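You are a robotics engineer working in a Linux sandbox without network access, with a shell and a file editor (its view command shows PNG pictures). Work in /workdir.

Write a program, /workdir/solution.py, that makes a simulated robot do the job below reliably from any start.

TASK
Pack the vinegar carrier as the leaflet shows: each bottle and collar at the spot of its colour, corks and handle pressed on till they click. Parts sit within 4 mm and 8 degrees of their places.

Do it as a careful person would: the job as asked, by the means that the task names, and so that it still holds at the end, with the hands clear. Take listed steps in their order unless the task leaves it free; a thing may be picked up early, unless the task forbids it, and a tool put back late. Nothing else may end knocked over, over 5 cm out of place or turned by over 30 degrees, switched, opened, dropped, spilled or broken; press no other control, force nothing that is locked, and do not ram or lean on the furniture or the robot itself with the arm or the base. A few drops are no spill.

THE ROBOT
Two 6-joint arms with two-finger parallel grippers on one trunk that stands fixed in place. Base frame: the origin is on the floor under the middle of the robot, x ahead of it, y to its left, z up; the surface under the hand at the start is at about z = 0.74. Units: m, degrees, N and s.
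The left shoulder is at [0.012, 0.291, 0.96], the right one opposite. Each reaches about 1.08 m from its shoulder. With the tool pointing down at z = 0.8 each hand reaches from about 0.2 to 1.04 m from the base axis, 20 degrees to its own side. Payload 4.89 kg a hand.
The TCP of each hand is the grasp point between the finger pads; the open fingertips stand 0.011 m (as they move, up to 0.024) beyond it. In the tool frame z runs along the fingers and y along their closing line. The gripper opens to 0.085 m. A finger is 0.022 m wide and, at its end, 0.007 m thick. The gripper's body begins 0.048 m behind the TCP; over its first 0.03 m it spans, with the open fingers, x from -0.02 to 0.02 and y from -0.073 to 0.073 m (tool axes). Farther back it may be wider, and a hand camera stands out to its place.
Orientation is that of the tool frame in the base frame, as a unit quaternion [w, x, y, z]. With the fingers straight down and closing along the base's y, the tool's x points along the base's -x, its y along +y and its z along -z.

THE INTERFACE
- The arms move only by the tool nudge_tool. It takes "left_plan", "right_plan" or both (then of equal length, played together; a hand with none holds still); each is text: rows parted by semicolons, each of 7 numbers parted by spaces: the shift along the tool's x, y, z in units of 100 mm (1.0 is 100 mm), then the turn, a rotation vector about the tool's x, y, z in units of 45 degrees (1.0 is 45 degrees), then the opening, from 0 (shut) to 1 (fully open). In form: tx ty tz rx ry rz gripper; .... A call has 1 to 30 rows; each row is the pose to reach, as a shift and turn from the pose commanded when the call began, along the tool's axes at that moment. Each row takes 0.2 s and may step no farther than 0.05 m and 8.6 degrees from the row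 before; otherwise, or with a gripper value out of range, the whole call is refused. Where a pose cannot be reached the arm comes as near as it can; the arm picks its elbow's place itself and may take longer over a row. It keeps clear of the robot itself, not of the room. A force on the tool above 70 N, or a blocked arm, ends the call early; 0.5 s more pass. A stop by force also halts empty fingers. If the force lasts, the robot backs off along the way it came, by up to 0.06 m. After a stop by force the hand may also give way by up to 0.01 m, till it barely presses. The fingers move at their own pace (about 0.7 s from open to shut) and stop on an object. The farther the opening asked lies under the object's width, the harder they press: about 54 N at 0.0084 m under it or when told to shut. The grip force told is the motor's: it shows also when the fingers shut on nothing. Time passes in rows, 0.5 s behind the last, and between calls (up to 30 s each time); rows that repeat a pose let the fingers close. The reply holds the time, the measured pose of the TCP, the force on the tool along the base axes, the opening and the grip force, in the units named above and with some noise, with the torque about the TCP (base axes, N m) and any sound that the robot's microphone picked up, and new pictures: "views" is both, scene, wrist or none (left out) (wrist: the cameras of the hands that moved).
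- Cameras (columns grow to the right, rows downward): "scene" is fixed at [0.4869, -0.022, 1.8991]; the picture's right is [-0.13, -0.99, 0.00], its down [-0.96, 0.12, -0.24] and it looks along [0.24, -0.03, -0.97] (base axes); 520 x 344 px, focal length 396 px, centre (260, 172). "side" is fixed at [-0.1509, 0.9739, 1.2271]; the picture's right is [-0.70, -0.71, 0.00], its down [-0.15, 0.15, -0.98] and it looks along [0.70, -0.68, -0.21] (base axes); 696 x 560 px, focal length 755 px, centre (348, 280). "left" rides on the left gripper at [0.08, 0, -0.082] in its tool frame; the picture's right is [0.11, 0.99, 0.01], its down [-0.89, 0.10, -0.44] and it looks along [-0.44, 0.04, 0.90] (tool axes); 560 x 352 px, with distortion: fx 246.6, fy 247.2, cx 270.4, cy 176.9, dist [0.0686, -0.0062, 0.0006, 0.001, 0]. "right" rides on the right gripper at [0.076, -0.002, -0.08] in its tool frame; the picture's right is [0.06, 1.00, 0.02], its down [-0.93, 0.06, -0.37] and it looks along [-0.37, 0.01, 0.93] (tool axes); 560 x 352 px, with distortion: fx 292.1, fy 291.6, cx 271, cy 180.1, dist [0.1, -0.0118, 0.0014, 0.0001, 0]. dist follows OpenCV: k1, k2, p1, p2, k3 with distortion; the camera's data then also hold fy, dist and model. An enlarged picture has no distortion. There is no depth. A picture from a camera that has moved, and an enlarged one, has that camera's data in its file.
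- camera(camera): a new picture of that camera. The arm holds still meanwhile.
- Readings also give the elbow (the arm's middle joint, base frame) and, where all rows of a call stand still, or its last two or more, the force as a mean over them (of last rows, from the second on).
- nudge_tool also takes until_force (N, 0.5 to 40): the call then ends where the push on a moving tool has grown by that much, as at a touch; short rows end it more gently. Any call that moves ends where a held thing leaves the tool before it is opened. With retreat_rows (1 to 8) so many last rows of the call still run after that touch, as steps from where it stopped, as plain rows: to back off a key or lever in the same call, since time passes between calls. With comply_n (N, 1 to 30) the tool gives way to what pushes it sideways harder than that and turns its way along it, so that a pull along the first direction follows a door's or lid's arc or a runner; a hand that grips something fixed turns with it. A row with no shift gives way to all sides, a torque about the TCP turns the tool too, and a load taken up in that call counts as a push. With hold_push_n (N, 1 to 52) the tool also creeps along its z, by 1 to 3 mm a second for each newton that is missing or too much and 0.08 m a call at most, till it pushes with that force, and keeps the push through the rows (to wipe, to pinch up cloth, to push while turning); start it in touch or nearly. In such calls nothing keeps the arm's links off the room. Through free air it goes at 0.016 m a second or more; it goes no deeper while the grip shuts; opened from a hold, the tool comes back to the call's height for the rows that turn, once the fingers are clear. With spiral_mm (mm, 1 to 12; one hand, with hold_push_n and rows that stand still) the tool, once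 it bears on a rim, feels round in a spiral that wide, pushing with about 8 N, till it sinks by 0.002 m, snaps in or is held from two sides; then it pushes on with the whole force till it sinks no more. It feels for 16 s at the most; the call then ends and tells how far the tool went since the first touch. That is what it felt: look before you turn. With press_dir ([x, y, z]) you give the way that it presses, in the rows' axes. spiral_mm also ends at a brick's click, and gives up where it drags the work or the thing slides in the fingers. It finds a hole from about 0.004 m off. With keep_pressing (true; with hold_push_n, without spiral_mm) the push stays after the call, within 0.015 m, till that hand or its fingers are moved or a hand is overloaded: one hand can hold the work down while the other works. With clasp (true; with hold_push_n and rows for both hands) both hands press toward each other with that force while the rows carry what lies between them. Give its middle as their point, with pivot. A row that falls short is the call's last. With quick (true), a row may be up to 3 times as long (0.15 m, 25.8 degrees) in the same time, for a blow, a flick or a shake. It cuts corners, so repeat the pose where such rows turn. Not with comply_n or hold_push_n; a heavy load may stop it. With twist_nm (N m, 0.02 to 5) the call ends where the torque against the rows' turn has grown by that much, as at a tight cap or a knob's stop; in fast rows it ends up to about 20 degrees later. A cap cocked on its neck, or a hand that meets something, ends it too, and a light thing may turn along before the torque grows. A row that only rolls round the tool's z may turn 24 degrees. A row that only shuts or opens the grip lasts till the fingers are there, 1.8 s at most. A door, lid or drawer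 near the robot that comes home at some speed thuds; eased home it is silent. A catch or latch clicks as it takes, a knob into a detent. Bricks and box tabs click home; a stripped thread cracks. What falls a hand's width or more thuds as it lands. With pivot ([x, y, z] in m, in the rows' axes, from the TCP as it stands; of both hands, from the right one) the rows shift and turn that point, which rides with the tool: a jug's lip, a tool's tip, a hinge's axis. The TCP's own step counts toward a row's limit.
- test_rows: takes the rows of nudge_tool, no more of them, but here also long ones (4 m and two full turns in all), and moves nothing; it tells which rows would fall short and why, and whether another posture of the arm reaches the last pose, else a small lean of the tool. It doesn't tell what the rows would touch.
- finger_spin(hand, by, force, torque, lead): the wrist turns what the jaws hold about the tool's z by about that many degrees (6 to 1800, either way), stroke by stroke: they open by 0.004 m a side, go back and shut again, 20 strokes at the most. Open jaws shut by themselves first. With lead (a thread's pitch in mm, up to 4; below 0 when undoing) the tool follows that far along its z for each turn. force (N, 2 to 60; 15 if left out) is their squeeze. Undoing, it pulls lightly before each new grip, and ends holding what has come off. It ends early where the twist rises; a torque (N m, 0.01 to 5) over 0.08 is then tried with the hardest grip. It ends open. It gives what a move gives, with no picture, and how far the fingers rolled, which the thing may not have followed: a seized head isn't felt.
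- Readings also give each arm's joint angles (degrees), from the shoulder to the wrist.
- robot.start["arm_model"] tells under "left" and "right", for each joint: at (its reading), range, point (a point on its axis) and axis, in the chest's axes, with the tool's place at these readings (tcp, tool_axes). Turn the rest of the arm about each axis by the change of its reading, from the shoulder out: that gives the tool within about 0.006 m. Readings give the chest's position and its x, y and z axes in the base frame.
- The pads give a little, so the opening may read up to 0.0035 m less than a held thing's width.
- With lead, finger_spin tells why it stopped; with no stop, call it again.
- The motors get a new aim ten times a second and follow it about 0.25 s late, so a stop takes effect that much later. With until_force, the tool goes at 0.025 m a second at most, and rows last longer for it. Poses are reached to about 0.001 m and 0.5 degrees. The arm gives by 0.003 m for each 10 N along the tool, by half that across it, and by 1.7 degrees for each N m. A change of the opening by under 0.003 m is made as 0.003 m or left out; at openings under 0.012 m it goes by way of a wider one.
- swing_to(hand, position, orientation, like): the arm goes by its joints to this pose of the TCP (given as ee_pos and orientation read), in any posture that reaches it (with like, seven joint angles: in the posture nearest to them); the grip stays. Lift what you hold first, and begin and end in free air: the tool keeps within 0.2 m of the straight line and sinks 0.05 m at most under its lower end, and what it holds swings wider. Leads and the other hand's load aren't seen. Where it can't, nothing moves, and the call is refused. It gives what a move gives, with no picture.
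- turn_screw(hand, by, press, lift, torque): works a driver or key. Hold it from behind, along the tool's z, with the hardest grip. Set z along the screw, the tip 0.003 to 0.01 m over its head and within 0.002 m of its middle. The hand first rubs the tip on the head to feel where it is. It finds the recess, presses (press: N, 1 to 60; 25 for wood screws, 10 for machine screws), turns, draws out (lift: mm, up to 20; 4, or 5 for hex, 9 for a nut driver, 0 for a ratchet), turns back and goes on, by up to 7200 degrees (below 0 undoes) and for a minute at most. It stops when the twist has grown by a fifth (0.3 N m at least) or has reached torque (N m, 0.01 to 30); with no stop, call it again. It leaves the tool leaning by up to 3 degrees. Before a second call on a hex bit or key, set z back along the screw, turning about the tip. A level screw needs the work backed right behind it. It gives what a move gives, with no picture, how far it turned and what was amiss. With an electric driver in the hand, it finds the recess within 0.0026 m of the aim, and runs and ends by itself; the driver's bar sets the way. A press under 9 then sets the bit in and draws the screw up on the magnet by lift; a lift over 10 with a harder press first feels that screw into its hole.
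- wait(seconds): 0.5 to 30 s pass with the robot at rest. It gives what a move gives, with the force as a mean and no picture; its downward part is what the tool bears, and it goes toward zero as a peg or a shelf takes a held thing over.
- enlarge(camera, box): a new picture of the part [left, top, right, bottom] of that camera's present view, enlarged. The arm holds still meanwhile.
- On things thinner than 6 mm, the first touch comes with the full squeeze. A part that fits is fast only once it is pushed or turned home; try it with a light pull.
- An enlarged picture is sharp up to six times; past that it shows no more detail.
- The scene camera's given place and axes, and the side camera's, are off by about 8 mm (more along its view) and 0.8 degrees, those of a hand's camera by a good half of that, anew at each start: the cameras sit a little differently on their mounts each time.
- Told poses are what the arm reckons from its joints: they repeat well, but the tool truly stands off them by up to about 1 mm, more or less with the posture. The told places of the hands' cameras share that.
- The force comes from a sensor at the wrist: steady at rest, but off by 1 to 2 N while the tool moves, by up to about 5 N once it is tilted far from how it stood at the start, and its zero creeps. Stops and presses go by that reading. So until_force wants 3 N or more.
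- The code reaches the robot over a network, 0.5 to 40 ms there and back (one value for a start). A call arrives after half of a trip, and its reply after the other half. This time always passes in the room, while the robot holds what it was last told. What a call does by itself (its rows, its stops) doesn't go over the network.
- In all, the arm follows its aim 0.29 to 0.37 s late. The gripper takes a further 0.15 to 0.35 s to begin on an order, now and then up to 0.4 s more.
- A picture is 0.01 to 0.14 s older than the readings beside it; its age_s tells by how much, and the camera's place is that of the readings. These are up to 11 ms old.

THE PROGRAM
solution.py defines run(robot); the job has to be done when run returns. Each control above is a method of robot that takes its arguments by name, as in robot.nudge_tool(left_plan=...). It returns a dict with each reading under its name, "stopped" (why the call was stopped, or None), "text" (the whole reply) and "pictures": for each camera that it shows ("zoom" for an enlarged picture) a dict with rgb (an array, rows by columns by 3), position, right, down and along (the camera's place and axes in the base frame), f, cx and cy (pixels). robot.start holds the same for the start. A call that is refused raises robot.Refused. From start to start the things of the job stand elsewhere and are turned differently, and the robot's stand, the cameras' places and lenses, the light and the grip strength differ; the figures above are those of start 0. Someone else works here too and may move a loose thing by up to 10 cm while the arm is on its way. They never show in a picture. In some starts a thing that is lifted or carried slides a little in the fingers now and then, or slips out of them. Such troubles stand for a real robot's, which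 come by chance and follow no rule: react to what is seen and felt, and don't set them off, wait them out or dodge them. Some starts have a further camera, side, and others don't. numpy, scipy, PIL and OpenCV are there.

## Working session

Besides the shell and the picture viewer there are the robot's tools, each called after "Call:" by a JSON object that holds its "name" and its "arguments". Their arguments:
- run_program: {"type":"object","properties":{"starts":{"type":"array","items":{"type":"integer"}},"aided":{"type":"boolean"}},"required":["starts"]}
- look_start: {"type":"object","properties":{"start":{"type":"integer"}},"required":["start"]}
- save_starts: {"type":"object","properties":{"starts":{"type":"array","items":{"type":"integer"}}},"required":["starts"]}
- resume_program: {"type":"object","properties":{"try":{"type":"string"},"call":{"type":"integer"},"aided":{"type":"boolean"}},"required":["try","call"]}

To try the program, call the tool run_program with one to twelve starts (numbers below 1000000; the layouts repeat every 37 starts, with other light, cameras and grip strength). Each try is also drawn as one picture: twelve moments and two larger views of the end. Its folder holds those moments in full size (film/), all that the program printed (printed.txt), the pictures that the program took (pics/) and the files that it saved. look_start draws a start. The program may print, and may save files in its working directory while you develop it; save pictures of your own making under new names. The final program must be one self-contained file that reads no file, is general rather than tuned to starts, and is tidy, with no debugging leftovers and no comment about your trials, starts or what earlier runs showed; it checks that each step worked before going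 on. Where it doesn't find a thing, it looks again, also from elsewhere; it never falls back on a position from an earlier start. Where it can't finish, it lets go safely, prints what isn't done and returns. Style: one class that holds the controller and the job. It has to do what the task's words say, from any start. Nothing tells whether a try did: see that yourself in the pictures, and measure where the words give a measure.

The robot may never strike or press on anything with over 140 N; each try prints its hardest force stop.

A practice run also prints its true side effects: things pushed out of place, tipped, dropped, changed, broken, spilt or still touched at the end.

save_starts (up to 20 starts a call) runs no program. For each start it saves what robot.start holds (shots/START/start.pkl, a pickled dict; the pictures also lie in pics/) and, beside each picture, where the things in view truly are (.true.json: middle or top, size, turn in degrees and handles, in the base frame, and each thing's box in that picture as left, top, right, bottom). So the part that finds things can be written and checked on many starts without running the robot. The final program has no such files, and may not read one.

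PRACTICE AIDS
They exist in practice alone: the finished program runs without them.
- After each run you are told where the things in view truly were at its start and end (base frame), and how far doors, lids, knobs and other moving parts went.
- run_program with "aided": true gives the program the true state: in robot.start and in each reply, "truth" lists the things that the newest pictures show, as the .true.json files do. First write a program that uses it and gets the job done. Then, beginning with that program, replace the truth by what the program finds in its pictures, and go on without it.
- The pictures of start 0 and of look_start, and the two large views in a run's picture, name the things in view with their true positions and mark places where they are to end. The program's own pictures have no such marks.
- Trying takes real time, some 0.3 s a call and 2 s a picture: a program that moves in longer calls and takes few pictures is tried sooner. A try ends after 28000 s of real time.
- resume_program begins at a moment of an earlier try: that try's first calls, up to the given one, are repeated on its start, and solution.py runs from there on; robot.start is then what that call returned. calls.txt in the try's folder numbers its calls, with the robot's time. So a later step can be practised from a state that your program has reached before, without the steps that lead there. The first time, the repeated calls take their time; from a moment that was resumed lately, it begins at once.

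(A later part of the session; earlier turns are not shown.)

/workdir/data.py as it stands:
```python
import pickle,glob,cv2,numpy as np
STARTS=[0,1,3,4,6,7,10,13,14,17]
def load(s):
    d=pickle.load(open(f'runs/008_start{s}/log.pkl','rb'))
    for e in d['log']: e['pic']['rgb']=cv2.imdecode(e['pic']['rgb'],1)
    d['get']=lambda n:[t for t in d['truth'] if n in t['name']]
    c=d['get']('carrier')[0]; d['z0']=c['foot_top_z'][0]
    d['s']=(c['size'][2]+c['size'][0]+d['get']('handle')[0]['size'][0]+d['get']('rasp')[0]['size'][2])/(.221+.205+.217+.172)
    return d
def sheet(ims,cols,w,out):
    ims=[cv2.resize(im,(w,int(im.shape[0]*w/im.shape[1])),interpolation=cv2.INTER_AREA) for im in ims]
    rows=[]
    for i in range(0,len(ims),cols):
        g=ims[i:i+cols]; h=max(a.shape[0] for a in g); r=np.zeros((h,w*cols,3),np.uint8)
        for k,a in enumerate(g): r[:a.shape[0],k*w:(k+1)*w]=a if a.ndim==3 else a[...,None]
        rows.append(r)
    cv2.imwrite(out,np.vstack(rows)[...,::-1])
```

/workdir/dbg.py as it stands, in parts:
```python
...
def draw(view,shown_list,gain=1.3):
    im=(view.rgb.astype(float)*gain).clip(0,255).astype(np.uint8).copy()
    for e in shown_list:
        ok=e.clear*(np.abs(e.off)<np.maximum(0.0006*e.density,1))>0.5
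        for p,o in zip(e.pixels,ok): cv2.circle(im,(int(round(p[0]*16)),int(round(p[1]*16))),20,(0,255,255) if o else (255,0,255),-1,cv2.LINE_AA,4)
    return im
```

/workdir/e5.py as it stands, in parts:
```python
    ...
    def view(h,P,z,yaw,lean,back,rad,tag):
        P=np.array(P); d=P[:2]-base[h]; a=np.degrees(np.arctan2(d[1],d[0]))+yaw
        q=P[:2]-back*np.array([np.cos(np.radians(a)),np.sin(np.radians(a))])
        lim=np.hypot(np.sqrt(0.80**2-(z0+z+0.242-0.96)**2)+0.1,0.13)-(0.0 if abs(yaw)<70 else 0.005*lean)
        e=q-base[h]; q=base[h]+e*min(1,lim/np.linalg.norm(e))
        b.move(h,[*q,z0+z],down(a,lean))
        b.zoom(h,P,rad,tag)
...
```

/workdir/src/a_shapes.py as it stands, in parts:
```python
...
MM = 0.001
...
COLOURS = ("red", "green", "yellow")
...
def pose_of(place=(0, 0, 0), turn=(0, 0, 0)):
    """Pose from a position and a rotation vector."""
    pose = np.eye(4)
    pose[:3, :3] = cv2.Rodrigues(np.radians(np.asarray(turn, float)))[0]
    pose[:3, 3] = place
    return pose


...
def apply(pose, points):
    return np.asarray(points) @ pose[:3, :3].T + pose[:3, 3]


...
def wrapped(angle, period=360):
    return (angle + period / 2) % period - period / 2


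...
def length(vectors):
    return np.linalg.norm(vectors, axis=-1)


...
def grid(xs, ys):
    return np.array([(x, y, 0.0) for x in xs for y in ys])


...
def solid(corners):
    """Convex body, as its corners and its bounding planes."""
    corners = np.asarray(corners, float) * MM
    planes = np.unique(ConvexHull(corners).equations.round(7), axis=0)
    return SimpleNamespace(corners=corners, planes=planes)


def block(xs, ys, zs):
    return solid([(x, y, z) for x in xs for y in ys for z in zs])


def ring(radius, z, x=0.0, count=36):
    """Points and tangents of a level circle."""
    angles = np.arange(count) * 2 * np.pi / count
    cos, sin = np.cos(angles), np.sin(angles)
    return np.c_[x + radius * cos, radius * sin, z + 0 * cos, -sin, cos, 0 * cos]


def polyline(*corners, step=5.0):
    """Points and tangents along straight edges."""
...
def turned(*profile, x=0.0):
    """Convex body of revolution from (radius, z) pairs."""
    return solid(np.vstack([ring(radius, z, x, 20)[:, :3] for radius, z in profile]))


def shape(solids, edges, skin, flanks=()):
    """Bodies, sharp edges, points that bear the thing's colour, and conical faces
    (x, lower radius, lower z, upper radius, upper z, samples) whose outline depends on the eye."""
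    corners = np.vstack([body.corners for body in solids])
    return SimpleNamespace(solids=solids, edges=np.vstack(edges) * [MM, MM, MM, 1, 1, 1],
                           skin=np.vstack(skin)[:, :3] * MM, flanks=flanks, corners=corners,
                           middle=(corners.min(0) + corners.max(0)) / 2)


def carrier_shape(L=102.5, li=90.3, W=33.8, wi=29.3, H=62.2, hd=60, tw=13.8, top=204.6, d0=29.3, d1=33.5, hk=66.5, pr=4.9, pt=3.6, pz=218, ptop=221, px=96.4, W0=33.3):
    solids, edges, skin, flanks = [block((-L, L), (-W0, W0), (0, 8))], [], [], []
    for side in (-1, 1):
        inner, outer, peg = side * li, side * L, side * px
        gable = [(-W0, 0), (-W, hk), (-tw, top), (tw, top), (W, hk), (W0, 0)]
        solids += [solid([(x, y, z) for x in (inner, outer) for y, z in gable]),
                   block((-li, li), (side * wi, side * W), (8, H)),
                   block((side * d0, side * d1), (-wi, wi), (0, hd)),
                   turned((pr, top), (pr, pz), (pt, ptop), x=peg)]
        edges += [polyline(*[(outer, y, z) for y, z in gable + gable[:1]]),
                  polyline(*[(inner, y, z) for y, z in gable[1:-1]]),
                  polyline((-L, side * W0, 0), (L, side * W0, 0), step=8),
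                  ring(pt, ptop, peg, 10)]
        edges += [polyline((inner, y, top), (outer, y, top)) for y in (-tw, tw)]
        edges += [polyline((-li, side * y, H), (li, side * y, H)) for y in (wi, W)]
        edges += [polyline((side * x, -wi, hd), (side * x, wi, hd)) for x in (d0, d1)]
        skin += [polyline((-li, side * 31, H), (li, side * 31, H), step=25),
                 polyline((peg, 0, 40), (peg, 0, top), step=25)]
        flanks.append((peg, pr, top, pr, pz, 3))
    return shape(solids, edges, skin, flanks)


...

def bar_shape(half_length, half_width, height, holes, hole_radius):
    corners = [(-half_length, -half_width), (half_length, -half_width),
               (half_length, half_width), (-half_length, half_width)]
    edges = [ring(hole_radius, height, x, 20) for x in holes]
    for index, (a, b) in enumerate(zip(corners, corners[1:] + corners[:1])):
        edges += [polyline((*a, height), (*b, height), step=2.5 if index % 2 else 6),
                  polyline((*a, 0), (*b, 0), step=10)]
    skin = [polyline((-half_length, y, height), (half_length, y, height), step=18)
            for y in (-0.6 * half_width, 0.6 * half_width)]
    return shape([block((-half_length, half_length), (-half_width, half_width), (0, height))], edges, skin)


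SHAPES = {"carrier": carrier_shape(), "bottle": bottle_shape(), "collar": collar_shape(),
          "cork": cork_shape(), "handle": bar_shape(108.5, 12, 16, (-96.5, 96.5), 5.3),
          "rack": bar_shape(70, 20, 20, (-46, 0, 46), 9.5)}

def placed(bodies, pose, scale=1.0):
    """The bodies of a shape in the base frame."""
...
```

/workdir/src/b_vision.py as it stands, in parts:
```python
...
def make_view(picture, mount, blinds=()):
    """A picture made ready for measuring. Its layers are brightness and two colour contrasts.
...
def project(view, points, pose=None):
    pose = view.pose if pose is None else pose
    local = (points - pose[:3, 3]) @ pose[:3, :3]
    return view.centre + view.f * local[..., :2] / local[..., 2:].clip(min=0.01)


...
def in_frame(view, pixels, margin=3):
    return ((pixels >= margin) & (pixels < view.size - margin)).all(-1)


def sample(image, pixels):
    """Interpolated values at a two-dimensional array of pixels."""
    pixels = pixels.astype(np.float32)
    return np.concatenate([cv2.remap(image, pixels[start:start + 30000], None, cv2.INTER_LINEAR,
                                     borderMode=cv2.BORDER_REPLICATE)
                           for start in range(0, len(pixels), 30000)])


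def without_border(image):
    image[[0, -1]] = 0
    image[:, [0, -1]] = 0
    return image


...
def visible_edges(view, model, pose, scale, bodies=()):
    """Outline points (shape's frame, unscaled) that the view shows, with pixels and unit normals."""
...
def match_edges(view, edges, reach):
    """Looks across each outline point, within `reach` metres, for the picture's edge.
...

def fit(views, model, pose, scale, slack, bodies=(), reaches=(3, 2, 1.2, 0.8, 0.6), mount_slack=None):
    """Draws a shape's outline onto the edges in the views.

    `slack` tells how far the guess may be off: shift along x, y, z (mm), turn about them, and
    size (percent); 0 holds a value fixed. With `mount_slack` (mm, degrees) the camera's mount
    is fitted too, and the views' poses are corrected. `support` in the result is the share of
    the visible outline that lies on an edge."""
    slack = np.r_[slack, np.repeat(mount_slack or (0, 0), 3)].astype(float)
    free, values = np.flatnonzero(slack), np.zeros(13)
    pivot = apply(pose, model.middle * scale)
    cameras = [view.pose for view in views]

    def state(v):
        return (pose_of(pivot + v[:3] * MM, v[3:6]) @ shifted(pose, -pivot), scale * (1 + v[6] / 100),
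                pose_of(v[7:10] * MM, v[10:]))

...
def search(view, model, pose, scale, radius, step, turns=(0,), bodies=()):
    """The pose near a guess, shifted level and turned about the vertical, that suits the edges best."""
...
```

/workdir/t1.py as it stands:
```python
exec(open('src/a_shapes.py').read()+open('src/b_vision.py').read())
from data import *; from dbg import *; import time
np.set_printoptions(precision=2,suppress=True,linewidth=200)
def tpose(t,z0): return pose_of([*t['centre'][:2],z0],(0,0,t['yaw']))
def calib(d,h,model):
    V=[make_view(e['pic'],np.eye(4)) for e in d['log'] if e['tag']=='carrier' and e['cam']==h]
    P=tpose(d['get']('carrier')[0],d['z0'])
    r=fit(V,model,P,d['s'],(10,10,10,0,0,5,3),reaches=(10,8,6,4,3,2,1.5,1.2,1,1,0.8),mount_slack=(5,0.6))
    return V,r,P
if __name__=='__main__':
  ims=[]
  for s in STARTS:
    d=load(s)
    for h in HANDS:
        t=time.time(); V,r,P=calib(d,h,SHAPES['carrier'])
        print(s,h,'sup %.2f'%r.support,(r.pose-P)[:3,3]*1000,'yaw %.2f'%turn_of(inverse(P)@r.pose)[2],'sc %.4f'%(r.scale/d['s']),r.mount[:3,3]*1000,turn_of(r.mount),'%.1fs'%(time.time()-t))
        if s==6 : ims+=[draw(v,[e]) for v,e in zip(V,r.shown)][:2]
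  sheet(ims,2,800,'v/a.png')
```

View /workdir/v/a.png

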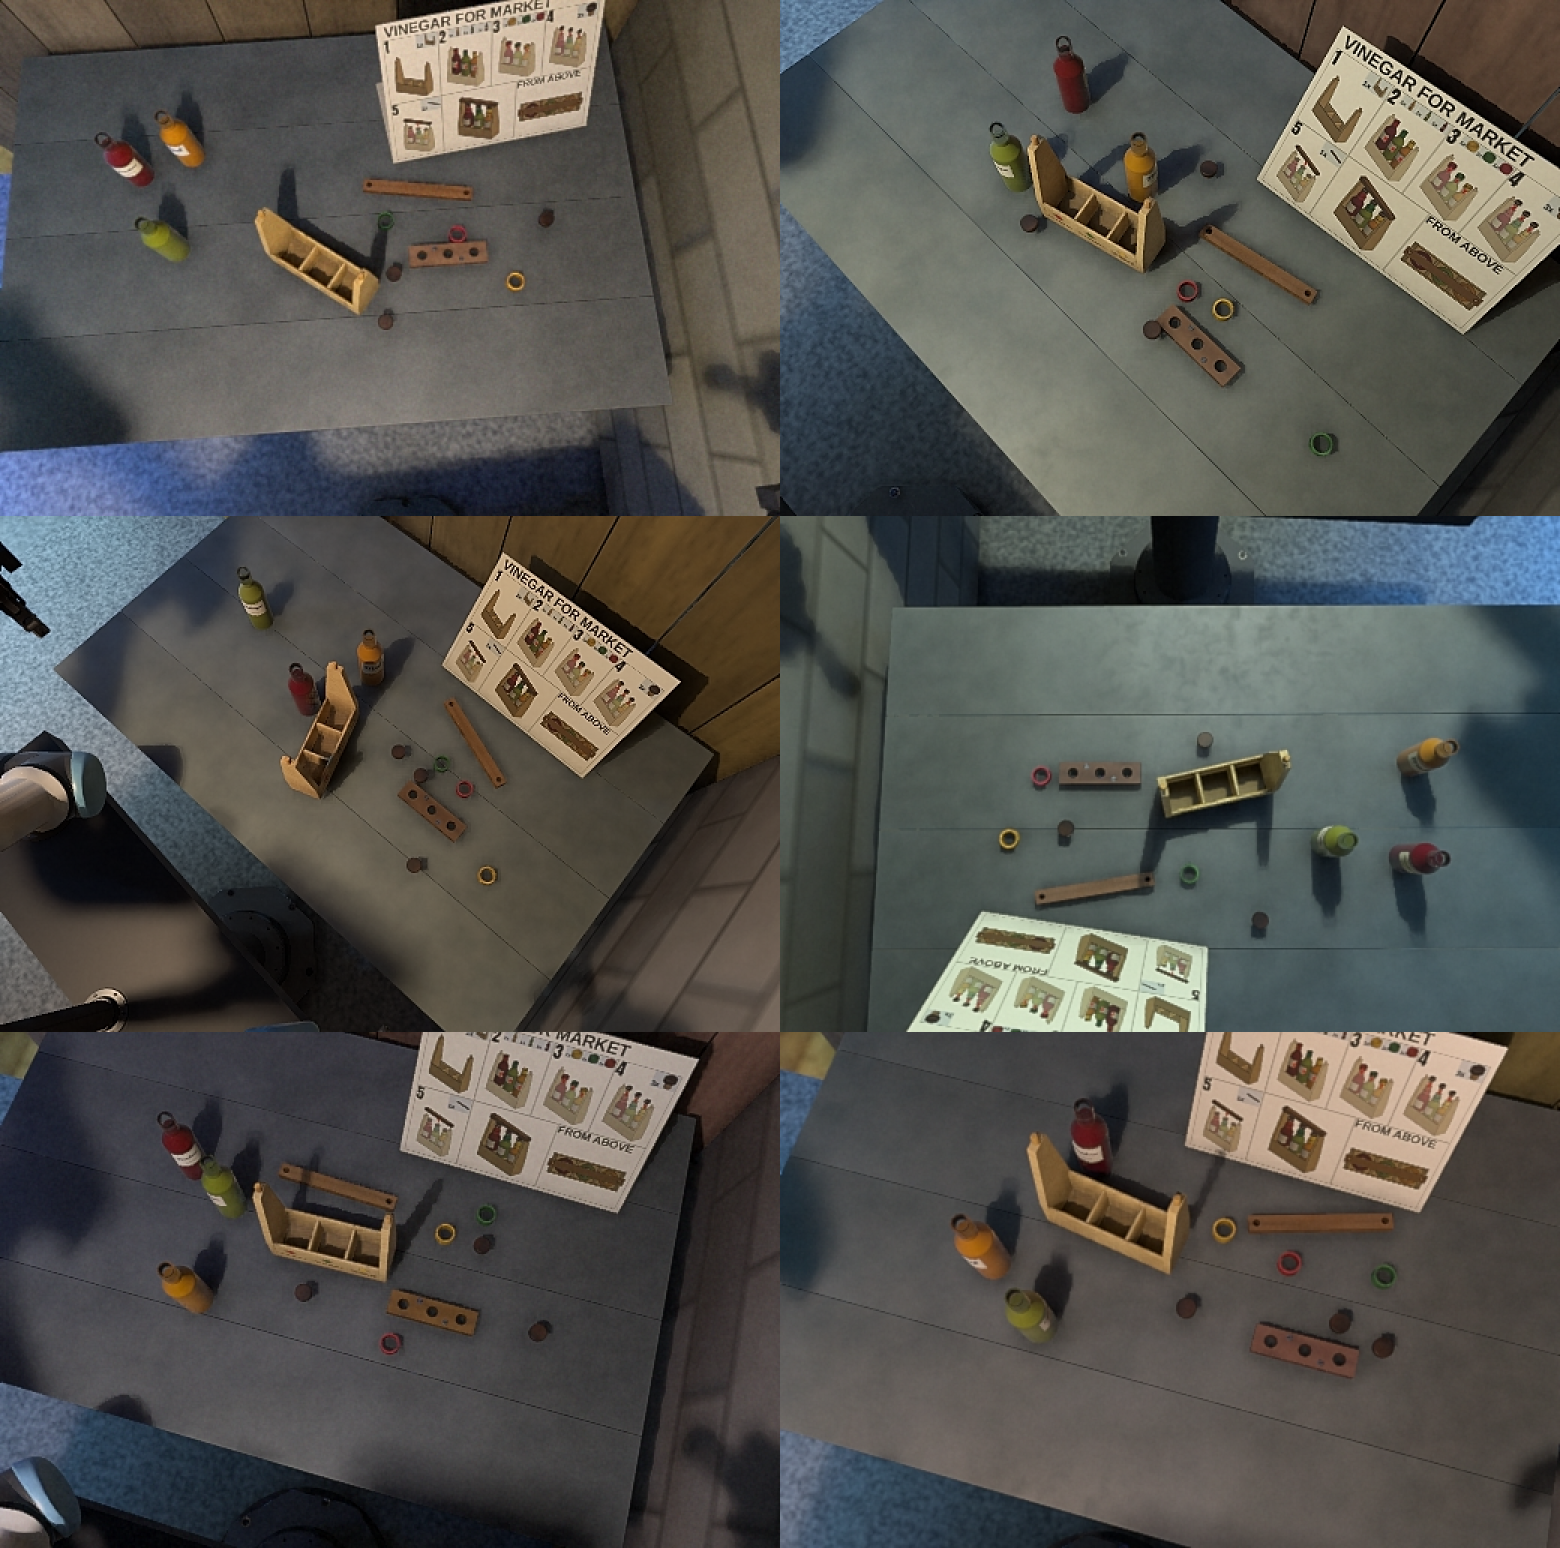

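View /workdir/v/b.png

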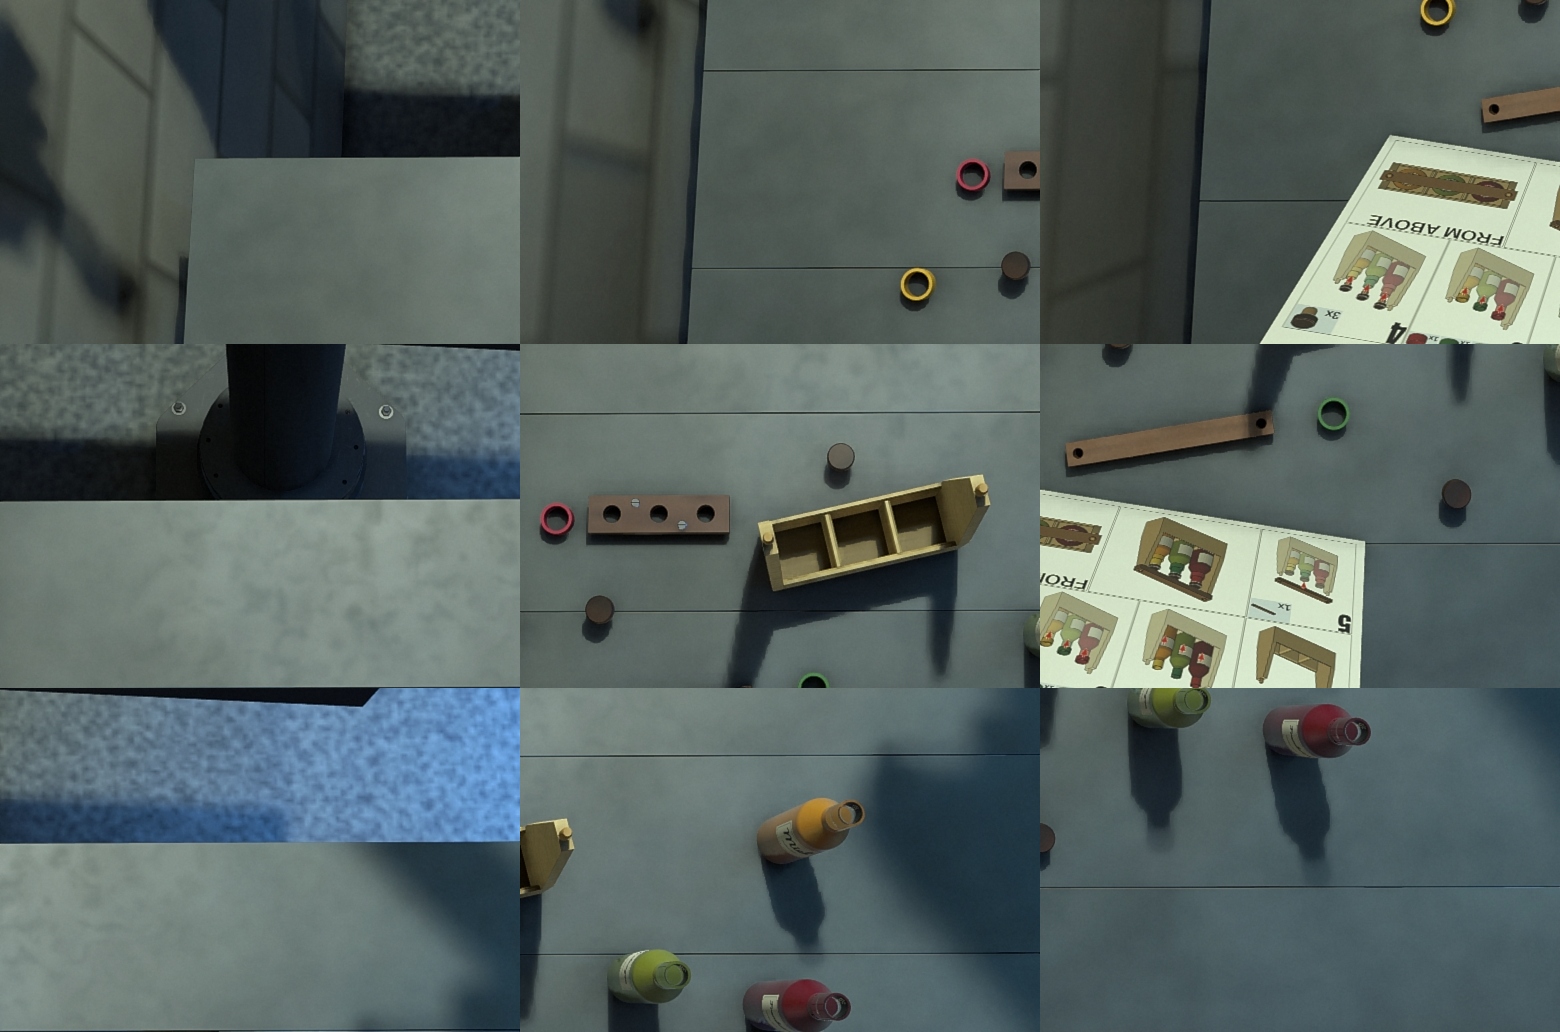

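```bash
cd /workdir && cat > /tmp/a.py <<'E'
import pickle,json,glob,numpy as np
np.set_printoptions(precision=3,suppress=True,linewidth=200)
for s in range(20):
    st=pickle.load(open(f'shots/{s}/start.pkl','rb'))
    T={}
    for f in glob.glob(f'shots/{s}/**/*.true.json',recursive=True):
        j=json.load(open(f))
        for t in (j if isinstance(j,list) else j['things']): T[t['name']]=t
    l=[t for n,t in T.items() if not any(k in n for k in ('bottle','collar','cork','handle'))]
    p=st['pictures']['scene']
    print(s,np.array(st['left_ee_pos']),np.array(st['right_ee_pos']),[(t['name'][:8],t['centre'],t['size'],t['yaw'],t.get('tilt')) for t in l],'cam',np.array(p['position']),round(p['f']),p['rgb'].shape[:2], 'dist' in p)
for h in('left','right'):
    print(st['arm_model'][h])
print(st.keys()); print(st['pictures']['left'].keys())
E
python3 /tmp/a.py
```

```text
0 [0.553 0.093 1.099] [ 0.556 -0.284  1.11 ] [] cam [ 0.487 -0.022  1.899] 396 (344, 520) False
1 [0.549 0.113 1.091] [ 0.514 -0.317  1.115] [] cam [ 0.539 -0.34   1.817] 458 (344, 520) False
2 [0.555 0.077 1.074] [ 0.484 -0.383  1.098] [] cam [ 0.366 -0.169  1.758] 394 (344, 520) False
3 [0.469 0.073 1.136] [ 0.633 -0.49   1.131] [] cam [ 0.395 -0.275  1.856] 349 (344, 520) False
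4 [0.609 0.213 1.085] [ 0.539 -0.312  1.106] [] cam [0.817 0.014 1.832] 408 (344, 520) False
5 [0.69  0.378 1.062] [ 0.532 -0.175  1.053] [('leaflet', [0.912, -0.151, 0.874], [0.394, 0.181, 0.249], -90.0, 0)] cam [0.266 0.294 1.812] 473 (344, 520) False
6 [0.664 0.274 1.082] [ 0.61  -0.273  1.099] [] cam [ 0.361 -0.132  1.848] 428 (344, 520) False
7 [0.555 0.084 1.054] [ 0.531 -0.282  1.074] [] cam [ 0.43  -0.072  1.759] 452 (344, 520) False
8 [0.522 0.205 1.119] [ 0.542 -0.141  1.128] [] cam [ 0.51  -0.189  1.81 ] 473 (344, 520) False
9 [0.554 0.083 1.035] [ 0.521 -0.304  1.087] [] cam [ 0.485 -0.195  1.831] 473 (344, 520) False
10 [0.646 0.216 1.067] [ 0.689 -0.369  1.032] [] cam [ 0.608 -0.038  1.884] 349 (344, 520) False
11 [0.517 0.217 1.123] [ 0.598 -0.394  1.053] [] cam [0.437 0.171 1.789] 412 (344, 520) False
12 [0.543 0.141 1.136] [ 0.563 -0.377  1.068] [] cam [ 0.353 -0.191  1.772] 473 (344, 520) False
13 [0.546 0.127 1.029] [ 0.658 -0.419  1.039] [('leaflet', [1.013, -0.375, 0.872], [0.443, 0.203, 0.28], -99.0, 0)] cam [ 0.437 -0.25   1.865] 345 (344, 520) False
14 [0.547 0.122 1.113] [ 0.625 -0.328  1.031] [] cam [0.434 0.082 1.839] 473 (344, 520) False
15 [0.607 0.263 1.122] [ 0.596 -0.325  1.044] [] cam [ 0.904 -0.043  1.896] 451 (344, 520) False
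16 [0.536 0.162 1.101] [ 0.591 -0.227  1.075] [] cam [0.421 0.07  1.873] 467 (344, 520) False
17 [0.538 0.16  1.042] [ 0.491 -0.27   1.134] [] cam [0.86  0.131 1.953] 312 (344, 520) False
18 [0.556 0.072 1.06 ] [ 0.457 -0.389  1.094] [] cam [ 0.594 -0.139  1.849] 473 (344, 520) False
19 [0.589 0.139 1.049] [ 0.549 -0.383  1.13 ] [] cam [ 0.524 -0.103  1.897] 375 (344, 520) False
{'at': [15.01, 13.68, 0.0, 88.48, 102.25, 89.96, 15.01], 'range': [[-170.0, 170.0], [-95.0, 112.0], [0.0, 0.0], [2.0, 164.0], [-66.0, 273.0], [-170.0, 170.0], [-175.0, 175.0]], 'point': [[0.06, 0.42, 0.0], [0.0243, 0.2867, 0.0], [0.0243, 0.2867, 0.0], [0.1553, 0.3872, 0.4129], [0.5254, 0.2879, 0.3303], [0.4925, 0.1653, 0.3303], [0.5892, 0.1393, 0.2305]], 'axis': [[0.0, 0.0, -1.0], [0.259, 0.9659, 0.0], [0.0, 0.0, 0.0], [0.259, 0.9659, 0.0], [-0.259, -0.9659, 0.0], [0.9659, -0.259, 0.0014], [-0.0012, 0.001, 1.0]], 'slides': [False, False, False, False, False, False, False], 'tcp': [0.5894, 0.1391, 0.0884], 'tool_axes': [[-1.0, 0.0, -0.0012], [0.0, 1.0, -0.001], [0.0012, -0.001, -1.0]]}
{'at': [-11.56, -2.7, 0.0, 94.53, 91.81, 90.03, -11.54], 'range': [[-170.0, 170.0], [-95.0, 112.0], [0.0, 0.0], [2.0, 164.0], [-66.0, 273.0], [-170.0, 170.0], [-175.0, 175.0]], 'point': [[0.06, -0.42, 0.0], [0.0877, -0.2848, 0.0], [0.0877, -0.2848, 0.0], [0.0418, -0.4091, 0.4245], [0.4256, -0.4876, 0.412], [0.4511, -0.3632, 0.412], [0.549, -0.3833, 0.312]], 'axis': [[0.0, 0.0, 1.0], [0.2004, 0.9797, 0.0], [0.0, 0.0, 0.0], [0.2004, 0.9797, 0.0], [-0.2004, -0.9797, 0.0], [-0.9797, 0.2004, 0.0003], [-0.0004, -0.0004, -1.0]], 'slides': [False, False, False, False, False, False, False], 'tcp': [0.5489, -0.3833, 0.1699], 'tool_axes': [[-1.0, 0.0003, 0.0004], [0.0003, 1.0, -0.0004], [-0.0004, -0.0004, -1.0]]}
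dict_keys(['stopped', 'text', 'clock', 'left_ee_pos', 'left_orientation', 'left_wrist_force', 'left_torque', 'left_opening', 'left_grip_force', 'left_joint angles', 'left_elbow', 'right_ee_pos', 'right_orientation', 'right_wrist_force', 'right_torque', 'right_opening', 'right_grip_force', 'right_joint angles', 'right_elbow', 'chest position', 'chest axes', 'pictures', 'arm_model'])
dict_keys(['position', 'right', 'down', 'along', 'f', 'cx', 'cy', 'fy', 'dist', 'model', 'age_s', 'rgb'])
```

```bash
cd /workdir && cat t2.py && python3 - <<'E'
import re
s=open('src/a_shapes.py').read()
a=s.index('def carrier_shape'); b=s.index('def bar_shape')
new='''def carrier_shape():
    top, rim = 204.5, 61
    gable = [(-33.3, 0), (-33.7, 67), (-13.9, top), (13.9, top), (33.7, 67), (33.3, 0)]
    solids, edges, skin, flanks = [block((-102.5, 102.5), (-33.3, 33.3), (0, 8))], [], [], []
    for side in (-1, 1):
        inner, outer, peg = side * 90.5, side * 102.5, side * 96.5
        wall, divider = (side * 29.6, side * 33.7), (side * 29.5, side * 33.4)
        solids += [solid([(x, y, z) for x in (inner, outer) for y, z in gable]),
                   block((-inner, inner), wall, (8, rim)),
                   block(divider, (-29.6, 29.6), (0, 59.5)),
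                   turned((5, top), (5, 218), (3.5, 221), x=peg)]
        edges += [polyline(*[(outer, y, z) for y, z in gable + gable[:1]]),
                  polyline(*[(inner, y, z) for y, z in gable[1:-1]]),
                  polyline((-outer, side * 33.3, 0), (outer, side * 33.3, 0), step=8),
                  ring(3.5, 221, peg, 10)]
        edges += [polyline((inner, y, top), (outer, y, top)) for y in (-13.9, 13.9)]
        edges += [polyline((-inner, y, rim), (inner, y, rim)) for y in wall]
        edges += [polyline((x, -29.6, 59.5), (x, 29.6, 59.5)) for x in divider]
        skin += [polyline((-inner, side * 31, rim), (inner, side * 31, rim), step=25),
                 polyline((peg, 0, 40), (peg, 0, top), step=25)]
        flanks.append((peg, 5, top, 5, 218, 3))
    return shape(solids, edges, skin, flanks, period=180)


def bottle_shape():
    body, shoulder, neck, foot, top = 26, 110.5, 12.5, 136, 172
    return shape([turned((body, 0), (body, shoulder), (neck, foot)), turned((neck, foot), (neck, top))],
                 [ring(neck, top), ring(10.5, top), ring(body, shoulder), ring(body, 2, count=16)],
                 [ring(21, 121, count=16)],
                 [(0, body, 10, body, shoulder, 12), (0, body, shoulder, neck, foot, 4),
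                  (0, neck, foot, neck, top, 8)])


def collar_shape():
    return shape([turned((16.5, 0), (16.5, 16))], [ring(16.5, 16), ring(13.5, 16), ring(16.5, 0, count=24)],
                 [ring(15, 16, count=16)], [(0, 16.5, 0, 16.5, 16, 3)])


def cork_shape():
    return shape([turned((15, 17), (15, 26), (13.5, 28)), turned((9, 0), (9, 17))],
                 [ring(15, 26), ring(15, 17), ring(13.5, 28, count=18), ring(9, 0, count=18)],
                 [ring(10, 28, count=10), ring(4, 28, count=4)],
                 [(0, 15, 17, 15, 26, 3), (0, 9, 0, 9, 17, 3)])


def leaflet_shape():
    sheet = [(-210, 0, 4), (210, 0, 4), (210, 148, 261), (-210, 148, 261)]
    return shape([solid(sheet + [(x, y, 0) for x in (-210, 210) for y in (0, 190)])],
                 [polyline(*sheet, sheet[0], step=12)],
                 [polyline((-210, 148 * up, 4 + 257 * up), (210, 148 * up, 4 + 257 * up), step=25)
                  for up in np.linspace(0.03, 0.97, 10)], period=360)


'''
s=s[:a]+new+s[b:]
s=s.replace('''def shape(solids, edges, skin, flanks=()):
    """Bodies, sharp edges, points that bear the thing's colour, and conical faces
    (x, lower radius, lower z, upper radius, upper z, samples) whose outline depends on the eye."""
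    corners = np.vstack([body.corners for body in solids])
    return SimpleNamespace(solids=solids, edges=np.vstack(edges) * [MM, MM, MM, 1, 1, 1],
                           skin=np.vstack(skin)[:, :3] * MM, flanks=flanks, corners=corners,
                           middle=(corners.min(0) + corners.max(0)) / 2)
''','''def shape(solids, edges, skin, flanks=(), period=0):
    """Bodies, sharp edges, points that bear the thing's colour, and conical faces
    (x, lower radius, lower z, upper radius, upper z, samples) whose outline depends on the eye.
    `period` is the turn after which the thing looks the same; 0 if it is round."""
    corners = np.vstack([body.corners for body in solids])
    middle = (corners.min(0) + corners.max(0)) / 2
    return SimpleNamespace(solids=solids, edges=np.vstack(edges) * [MM, MM, MM, 1, 1, 1],
                           skin=np.vstack(skin)[:, :3] * MM, flanks=flanks, period=period,
                           corners=corners, middle=middle, radius=length(corners - middle).max())
''')
s=s.replace('''    return shape([block((-half_length, half_length), (-half_width, half_width), (0, height))], edges, skin)
''','''    return shape([block((-half_length, half_length), (-half_width, half_width), (0, height))],
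                 edges, skin, period=180)
''')
s=s.replace('''"rack": bar_shape(70, 20, 20, (-46, 0, 46), 9.5)}''','''"rack": bar_shape(75, 20, 20, (-50, 0, 50), 9.5), "leaflet": leaflet_shape()}''')
open('src/a_shapes.py','w').write(s)
E
python3 - <<'E'
import json,glob
for s in (5,13):
    for f in glob.glob(f'/workdir/shots/{s}/**/*.true.json',recursive=True):
        j=json.load(open(f))
        for t in (j if isinstance(j,list) else j['things']):
            if 'carrier' in t['name']: print(s,t['size'][2]/.221)
E
```

```text
exec(open('t1.py').read().split("if __name__")[0])
import inspect
def shapefit(fn,par,items,slack,rounds):
    names=list(par)
    for reach in rounds:
        model=fn(**par); pert=[fn(**{**par,n:par[n]+0.002}) for n in names]
        H=np.eye(len(names))*0.3; g=np.zeros(len(names)); sup=[]
        for it in items:
            v=it['v']; r=fit([v],model,it['P'],it['s'],slack,reaches=(reach,reach)); it['P']=r.pose; it['r']=r; sup.append(r.support)
            e=visible_edges(v,model,r.pose,it['s'])
            if len(e.points)<20: continue
            e=match_edges(v,e,reach*MM); J=[]
            for m in pert:
                e2=visible_edges(v,m,r.pose,it['s'])
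                if len(e2.points)!=len(e.points): break
                J.append(((e2.pixels-e.pixels)*e.normals).sum(1)/0.002)
            if len(J)<len(names) or np.abs(J).max()>100: continue
            for k in np.flatnonzero(slack):
                x=np.eye(6)[k]*0.01; Q=r.pose@pose_of(x[:3]*MM,x[3:])
                J.append(((project(v,apply(Q,e.points*it['s']))-e.pixels)*e.normals).sum(1)/0.01)
            J=np.array(J).T; tol=np.maximum(0.3*reach*MM*e.density,0.5); w=e.clear/(1+(e.off/tol)**2)/tol**2
            A=J.T*w@J+np.eye(J.shape[1])*1e-3; b=J.T*w@e.off; n=len(names)
            K=A[:n,n:]@np.linalg.inv(A[n:,n:]); H+=A[:n,:n]-K@A[n:,:n]; g+=b[:n]-K@b[n:]
        st=np.linalg.solve(H,g)
        for n,x in zip(names,st): par[n]+=1.5*x
    print('sup %.3f'%np.mean(sup),'min %.2f'%min(sup),{n:round(float(x),2) for n,x in par.items()})
if __name__=='__main__':
    items=[]
    par=dict(li=90.51,W=33.51,wi=29.51,H=62.01,hd=56.01,tw=15.01,top=205.01,d0=29.01,d1=33.01,hk=62.01,pr=5,pt=3.3,ptop=221,px=96.5)
    for s in STARTS:
        d=load(s)
        for h in HANDS:
            V,r,P=calib(d,h,carrier_shape(**par))
            for v in V: v.rgb=None; items.append(dict(v=v,P=r.pose,s=r.scale))
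    shapefit(carrier_shape,par,items,(10,10,10,3,3,3,0),(4,4,3,3,3,2,2,2))
    shapefit(carrier_shape,par,items,(10,10,10,3,3,3,0),(3,2,2,2,1.5,1.5,1.5,1,1,1))
    shapefit(carrier_shape,par,items,(10,10,10,3,3,3,0),(1.5,1.5,1.5,1,1,1))
5 0.9773755656108597
5 0.9773755656108597
5 0.9773755656108597
5 0.9773755656108597
13 1.0316742081447965
13 1.0316742081447965
13 1.0316742081447965
13 1.0316742081447965
```

```bash
cd /workdir && python3 - <<'E'
s=open('src/b_vision.py').read()
s=s.replace('''slack = np.r_[slack, np.repeat(mount_slack or (0, 0), 3)].astype(float)''','''slack = np.r_[slack, mount_slack].astype(float)''')
s=s.replace('''reaches=(3, 2, 1.2, 0.8, 0.6), mount_slack=None):''','''reaches=(3, 2, 1.2, 0.8, 0.6), mount_slack=(0,) * 6):''')
s=s.replace('''With `mount_slack` (mm, degrees) the''','''With `mount_slack` (shift, turn) the''')
open('src/b_vision.py','w').write(s)
s=open('t1.py').read().replace('mount_slack=(5,0.6)','mount_slack=(3,3,7,.4,.4,.4)'); open('t1.py','w').write(s)
E
cat > src/c_find.py <<'E'


# ---------------------------------------------------------------- finding things

# Colour against the table's: hue, how far it may stray, and the least saturation.
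PAINTS = {"carrier": (65, 15, 0.35), "handle": (58, 18, 0.4), "rack": (50, 25, 0.3), "cork": (40, 25, 0.16),
          "red bottle": (22, 20, 0.4), "yellow bottle": (68, 10, 0.8), "green bottle": (88, 14, 0.55),
          "red collar": (20, 20, 0.5), "yellow collar": (75, 15, 0.55), "green collar": (150, 35, 0.22)}


def make_thing(kind, colour=None):
    return SimpleNamespace(kind=kind, colour=colour, name=f"{colour} {kind}" if colour else kind,
                           model=SHAPES[kind], pose=None, scale=1.0, ruled_out=[])


def bodies_of(things):
    return [body for thing in things for body in placed(thing.model.solids, thing.pose, thing.scale)]


def chroma(view):
    """Red against green and yellow against blue, as a complex number, without the picture's cast."""
    if "chroma" not in view.cache:
        red, green, blue = cv2.split(np.log(cv2.GaussianBlur(view.rgb.astype(np.float32), (0, 0), 0.8) + 6))
        parts = [part - np.median(part[::3, ::3]) for part in (red - green, (red + green) / 2 - blue)]
        view.cache["chroma"] = parts[0] + 1j * parts[1]
    return view.cache["chroma"]


def paint_map(view, thing, bodies=()):
    """1 where the picture has the thing's colour, -1 where it hasn't, 0 where other things cover it."""
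    if thing.kind == "leaflet":
        light = cv2.dilate(view.rgb.min(2), np.ones((3, 3), np.uint8))
        match = light > 0.8 * np.percentile(light, 98)
    else:
        hue, stray, least = PAINTS[thing.name]
        off = np.abs(wrapped(np.angle(chroma(view), deg=True) - hue))
        match = (1 + (stray - off) / 10).clip(0, 1) * (1.5 * np.abs(chroma(view)) / least - 0.5).clip(0, 1)
    paint = 2 * match.astype(np.float32) - 1
    for body in [*bodies, *view.blinds]:
        corners = project(view, body.corners).clip(-1e4, 1e4)
        cv2.fillConvexPoly(paint, cv2.convexHull(corners.round().astype(np.int32)), 0)
    return without_border(paint)


def likely_poses(view, thing, paint, places, count):
    """The upright poses, among the places, at which the thing's colour is best matched."""
    model = thing.model
    places = places[in_frame(view, project(view, places + model.skin[len(model.skin) // 20]), -20)]
    turns = np.arange(0, model.period, 6) if model.period else [0]
    if not len(places):
        return []
    scores = np.array([sample(paint, project(view, places[:, None] + apply(
        pose_of(turn=(0, 0, turn)), model.skin * thing.scale))).mean(1) for turn in turns])
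    best, poses = scores.max(0), []
    while len(poses) < count and best.max() > 0.05:
        index = best.argmax()
        poses.append(pose_of(places[index], (0, 0, turns[scores[:, index].argmax()])))
        best[length(places - places[index]) < 0.02] = -1
    return poses


def sightings(view, thing, places, bodies):
    """Fits of the thing near the places, each with a `merit` for its outline and colour."""
    paint, model, results = paint_map(view, thing, bodies), thing.model, []
    for pose in likely_poses(view, thing, paint, places, 3 if model.period else 6):
        step = 0.002 + model.radius / 60
        turns = np.arange(-6, 7, 1.5) if model.period else [0]
        pose = search(view, model, pose, thing.scale, 5.5 * step, step, turns, bodies)
        result = fit([view], model, pose, thing.scale, (9, 9, 0, 0, 0, 3 * bool(model.period), 3), bodies,
                     reaches=np.array([2, 1.5, 1, 0.7, 0.5]) * step / MM)
        skin = project(view, apply(result.pose, model.skin * result.scale))
        result.paint = sample(paint, skin[None]).mean()
        result.merit = result.support * min(1, result.share / 0.7) * np.clip(0.4 + result.paint, 0, 1)
        results.append(result)
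    return results
E
cat > t5.py <<'E'
exec(open('src/a_shapes.py').read()+open('src/b_vision.py').read()+open('src/c_find.py').read())
from data import *; from dbg import *; import time,sys
np.set_printoptions(precision=2,suppress=True,linewidth=200)
NAMES={'red bottle':'rasp','green bottle':'tarr','yellow bottle':'honey','red collar':'red neck','green collar':'green neck','yellow collar':'yellow neck'}
ims=[]
for s in ([int(a) for a in sys.argv[1:]] or STARTS):
    d=load(s)
    wide=make_view(d['log'][0]['pic'],np.eye(4)); tiles=[make_view(e['pic'],np.eye(4)) for e in d['log'] if e['tag']=='tile']
    things=[make_thing(k) for k in('leaflet','carrier')]+[make_thing('bottle',c) for c in COLOURS]+[make_thing(k) for k in('handle','rack')]+[make_thing('collar',c) for c in COLOURS]+[make_thing('cork') for c in COLOURS]
    out=[];shown=[];t0=time.time(); bias=np.zeros(2)
    for t in things:
        st=0.004+t.model.radius/20
        places=grid(np.arange(.35,1.25,st),np.arange(-.6,.65,st))+(0,0,.74)
        B=bodies_of([u for u in things if u.pose is not None])
        R=[r for v in ([wide] if t.model.radius>.05 else tiles) for r in sightings(v,t,places,B)]
        R.sort(key=lambda r:-r.merit)
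        if not R: out.append(t.name+' NONE'); continue
        r=R[0]; t.pose=r.pose; t.scale=r.scale
        tr=d['get'](NAMES.get(t.name,t.name))
        if t.kind=='carrier':
            bias=r.pose[:2,3]-tr[0]['centre'][:2]
            for u in things[2:]: u.scale=r.scale
        err=lambda r:min([length(r.pose[:2,3]-bias-x['centre'][:2]) for x in tr],default=length(r.pose[:2,3]-R[0].pose[:2,3]))
        f=[x.merit for x in R if err(x)>0.015]
        out.append('%s %.0f m%.2f/%.2f'%(t.name[0]+t.kind[:4],err(r)*1000,r.merit,max(f,default=0))+(' s%.2f'%(r.scale/d['s']) if t.kind in('rack',) else ''))
        shown.append(match_edges(wide,visible_edges(wide,t.model,t.pose,t.scale),0.001))
    print(s,'%.1fs'%(time.time()-t0),'|'.join(out))
    ims.append(draw(wide,shown))
sheet(ims,3,520,'v/a.png')
E
python3 t5.py
```

```text
0 4.7s lleaf 0 m0.62/0.19|ccarr 0 m0.63/0.00|rbott 3 m0.34/0.05|gbott 3 m0.47/0.20|ybott 4 m0.40/0.18|hhand 3 m0.81/0.00|rrack 0 m0.91/0.44 s1.00|rcoll 1 m0.69/0.09|gcoll 2 m0.93/0.00|ycoll 2 m0.78/0.21|ccork 2 m0.83/0.42|ccork 3 m0.80/0.42|ccork 2 m0.78/0.42
1 4.3s lleaf 0 m0.72/0.61|ccarr 0 m0.75/0.39|rbott 7 m0.50/0.16|gbott 4 m0.29/0.24|ybott 2 m0.56/0.14|hhand 5 m0.71/0.41|rrack 0 m0.91/0.17 s1.01|rcoll 5 m0.94/0.00|gcoll 9 m1.00/0.00|ycoll 5 m0.93/0.14|ccork 5 m0.81/0.29|ccork 2 m0.77/0.29|ccork 4 m0.70/0.29
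3 4.4s lleaf 0 m1.00/0.61|ccarr 0 m0.65/0.25|rbott 1 m0.68/0.21|gbott 5 m0.18/0.12|ybott 3 m0.45/0.11|hhand 512 m0.24/0.24|rrack 0 m0.36/0.27 s0.95|rcoll 3 m0.76/0.06|gcoll 3 m0.96/0.00|ycoll 3 m0.82/0.28|ccork 3 m0.82/0.45|ccork 2 m0.77/0.45|ccork 111 m0.45/0.45
4 4.1s lleaf 0 m0.37/0.36|ccarr 0 m0.79/0.18|rbott 5 m0.53/0.26|gbott 2 m0.40/0.00|ybott 6 m0.34/0.00|hhand 4 m0.61/0.05|rrack 0 m0.98/0.55 s0.99|rcoll 6 m0.82/0.00|gcoll 1 m1.00/0.00|ycoll 6 m0.85/0.16|ccork 4 m0.80/0.43|ccork 3 m0.76/0.43|ccork 3 m0.75/0.43
6 4.8s lleaf 0 m0.66/0.64|ccarr 0 m0.72/0.30|rbott 3 m0.49/0.10|gbott 18 m0.39/0.39|ybott 3 m0.65/0.12|hhand 2 m0.75/0.42|rrack 0 m0.87/0.27 s0.98|rcoll 3 m0.73/0.00|gcoll 5 m0.99/0.04|ycoll 4 m0.96/0.22|ccork 5 m0.78/0.38|ccork 6 m0.77/0.38|ccork 2 m0.74/0.38
7 4.6s lleaf 0 m0.61/0.60|ccarr 0 m0.71/0.00|rbott 4 m0.49/0.20|gbott 825 m0.16/0.16|ybott 3 m0.50/0.10|hhand 54 m0.35/0.35|rrack 0 m0.92/0.17 s0.98|rcoll 4 m0.96/0.00|gcoll 6 m1.00/0.00|ycoll 340 m0.49/0.49|ccork 5 m0.83/0.39|ccork 8 m0.79/0.39|ccork 2 m0.65/0.39
10 4.4s lleaf 0 m0.41/0.37|ccarr 0 m0.56/0.40|rbott 7 m0.47/0.26|gbott 8 m0.31/0.14|ybott 3 m0.56/0.16|hhand 13 m0.83/0.42|rrack 0 m0.99/0.33 s0.98|rcoll 8 m0.65/0.00|gcoll 9 m0.90/0.00|ycoll 6 m0.78/0.16|ccork 8 m0.79/0.41|ccork 11 m0.78/0.41|ccork 10 m0.78/0.41
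13 5.3s lleaf 231 m1.00/1.00|ccarr 0 m0.68/0.00|rbott 1 m0.67/0.23|gbott 274 m0.19/0.19|ybott 1 m0.44/0.20|hhand 386 m0.55/0.55|rrack 0 m0.96/0.28 s1.00|rcoll 1 m0.68/0.18|gcoll 1 m0.89/0.02|ycoll 1 m0.69/0.31|ccork 2 m0.82/0.44|ccork 444 m0.44/0.44|ccork 90 m0.36/0.36
14 4.7s lleaf 0 m0.63/0.45|ccarr 0 m0.73/0.00|rbott 1 m0.51/0.12|gbott 4 m0.42/0.15|ybott 2 m0.51/0.21|hhand 530 m0.38/0.38|rrack 0 m0.90/0.32 s1.00|rcoll 1 m0.92/0.05|gcoll 2 m0.98/0.00|ycoll 2 m0.98/0.28|ccork 3 m0.87/0.48|ccork 2 m0.82/0.48|ccork 2 m0.73/0.48
17 4.9s lleaf 0 m0.23/0.19|ccarr 0 m0.57/0.00|rbott 8 m0.64/0.00|gbott 8 m0.48/0.00|ybott 4 m0.62/0.00|hhand 9 m0.80/0.61|rrack 0 m0.92/0.36 s0.98|rcoll 11 m0.57/0.00|gcoll 10 m0.86/0.12|ycoll 9 m0.65/0.15|ccork 6 m0.84/0.44|ccork 13 m0.81/0.44|ccork 6 m0.75/0.44
```

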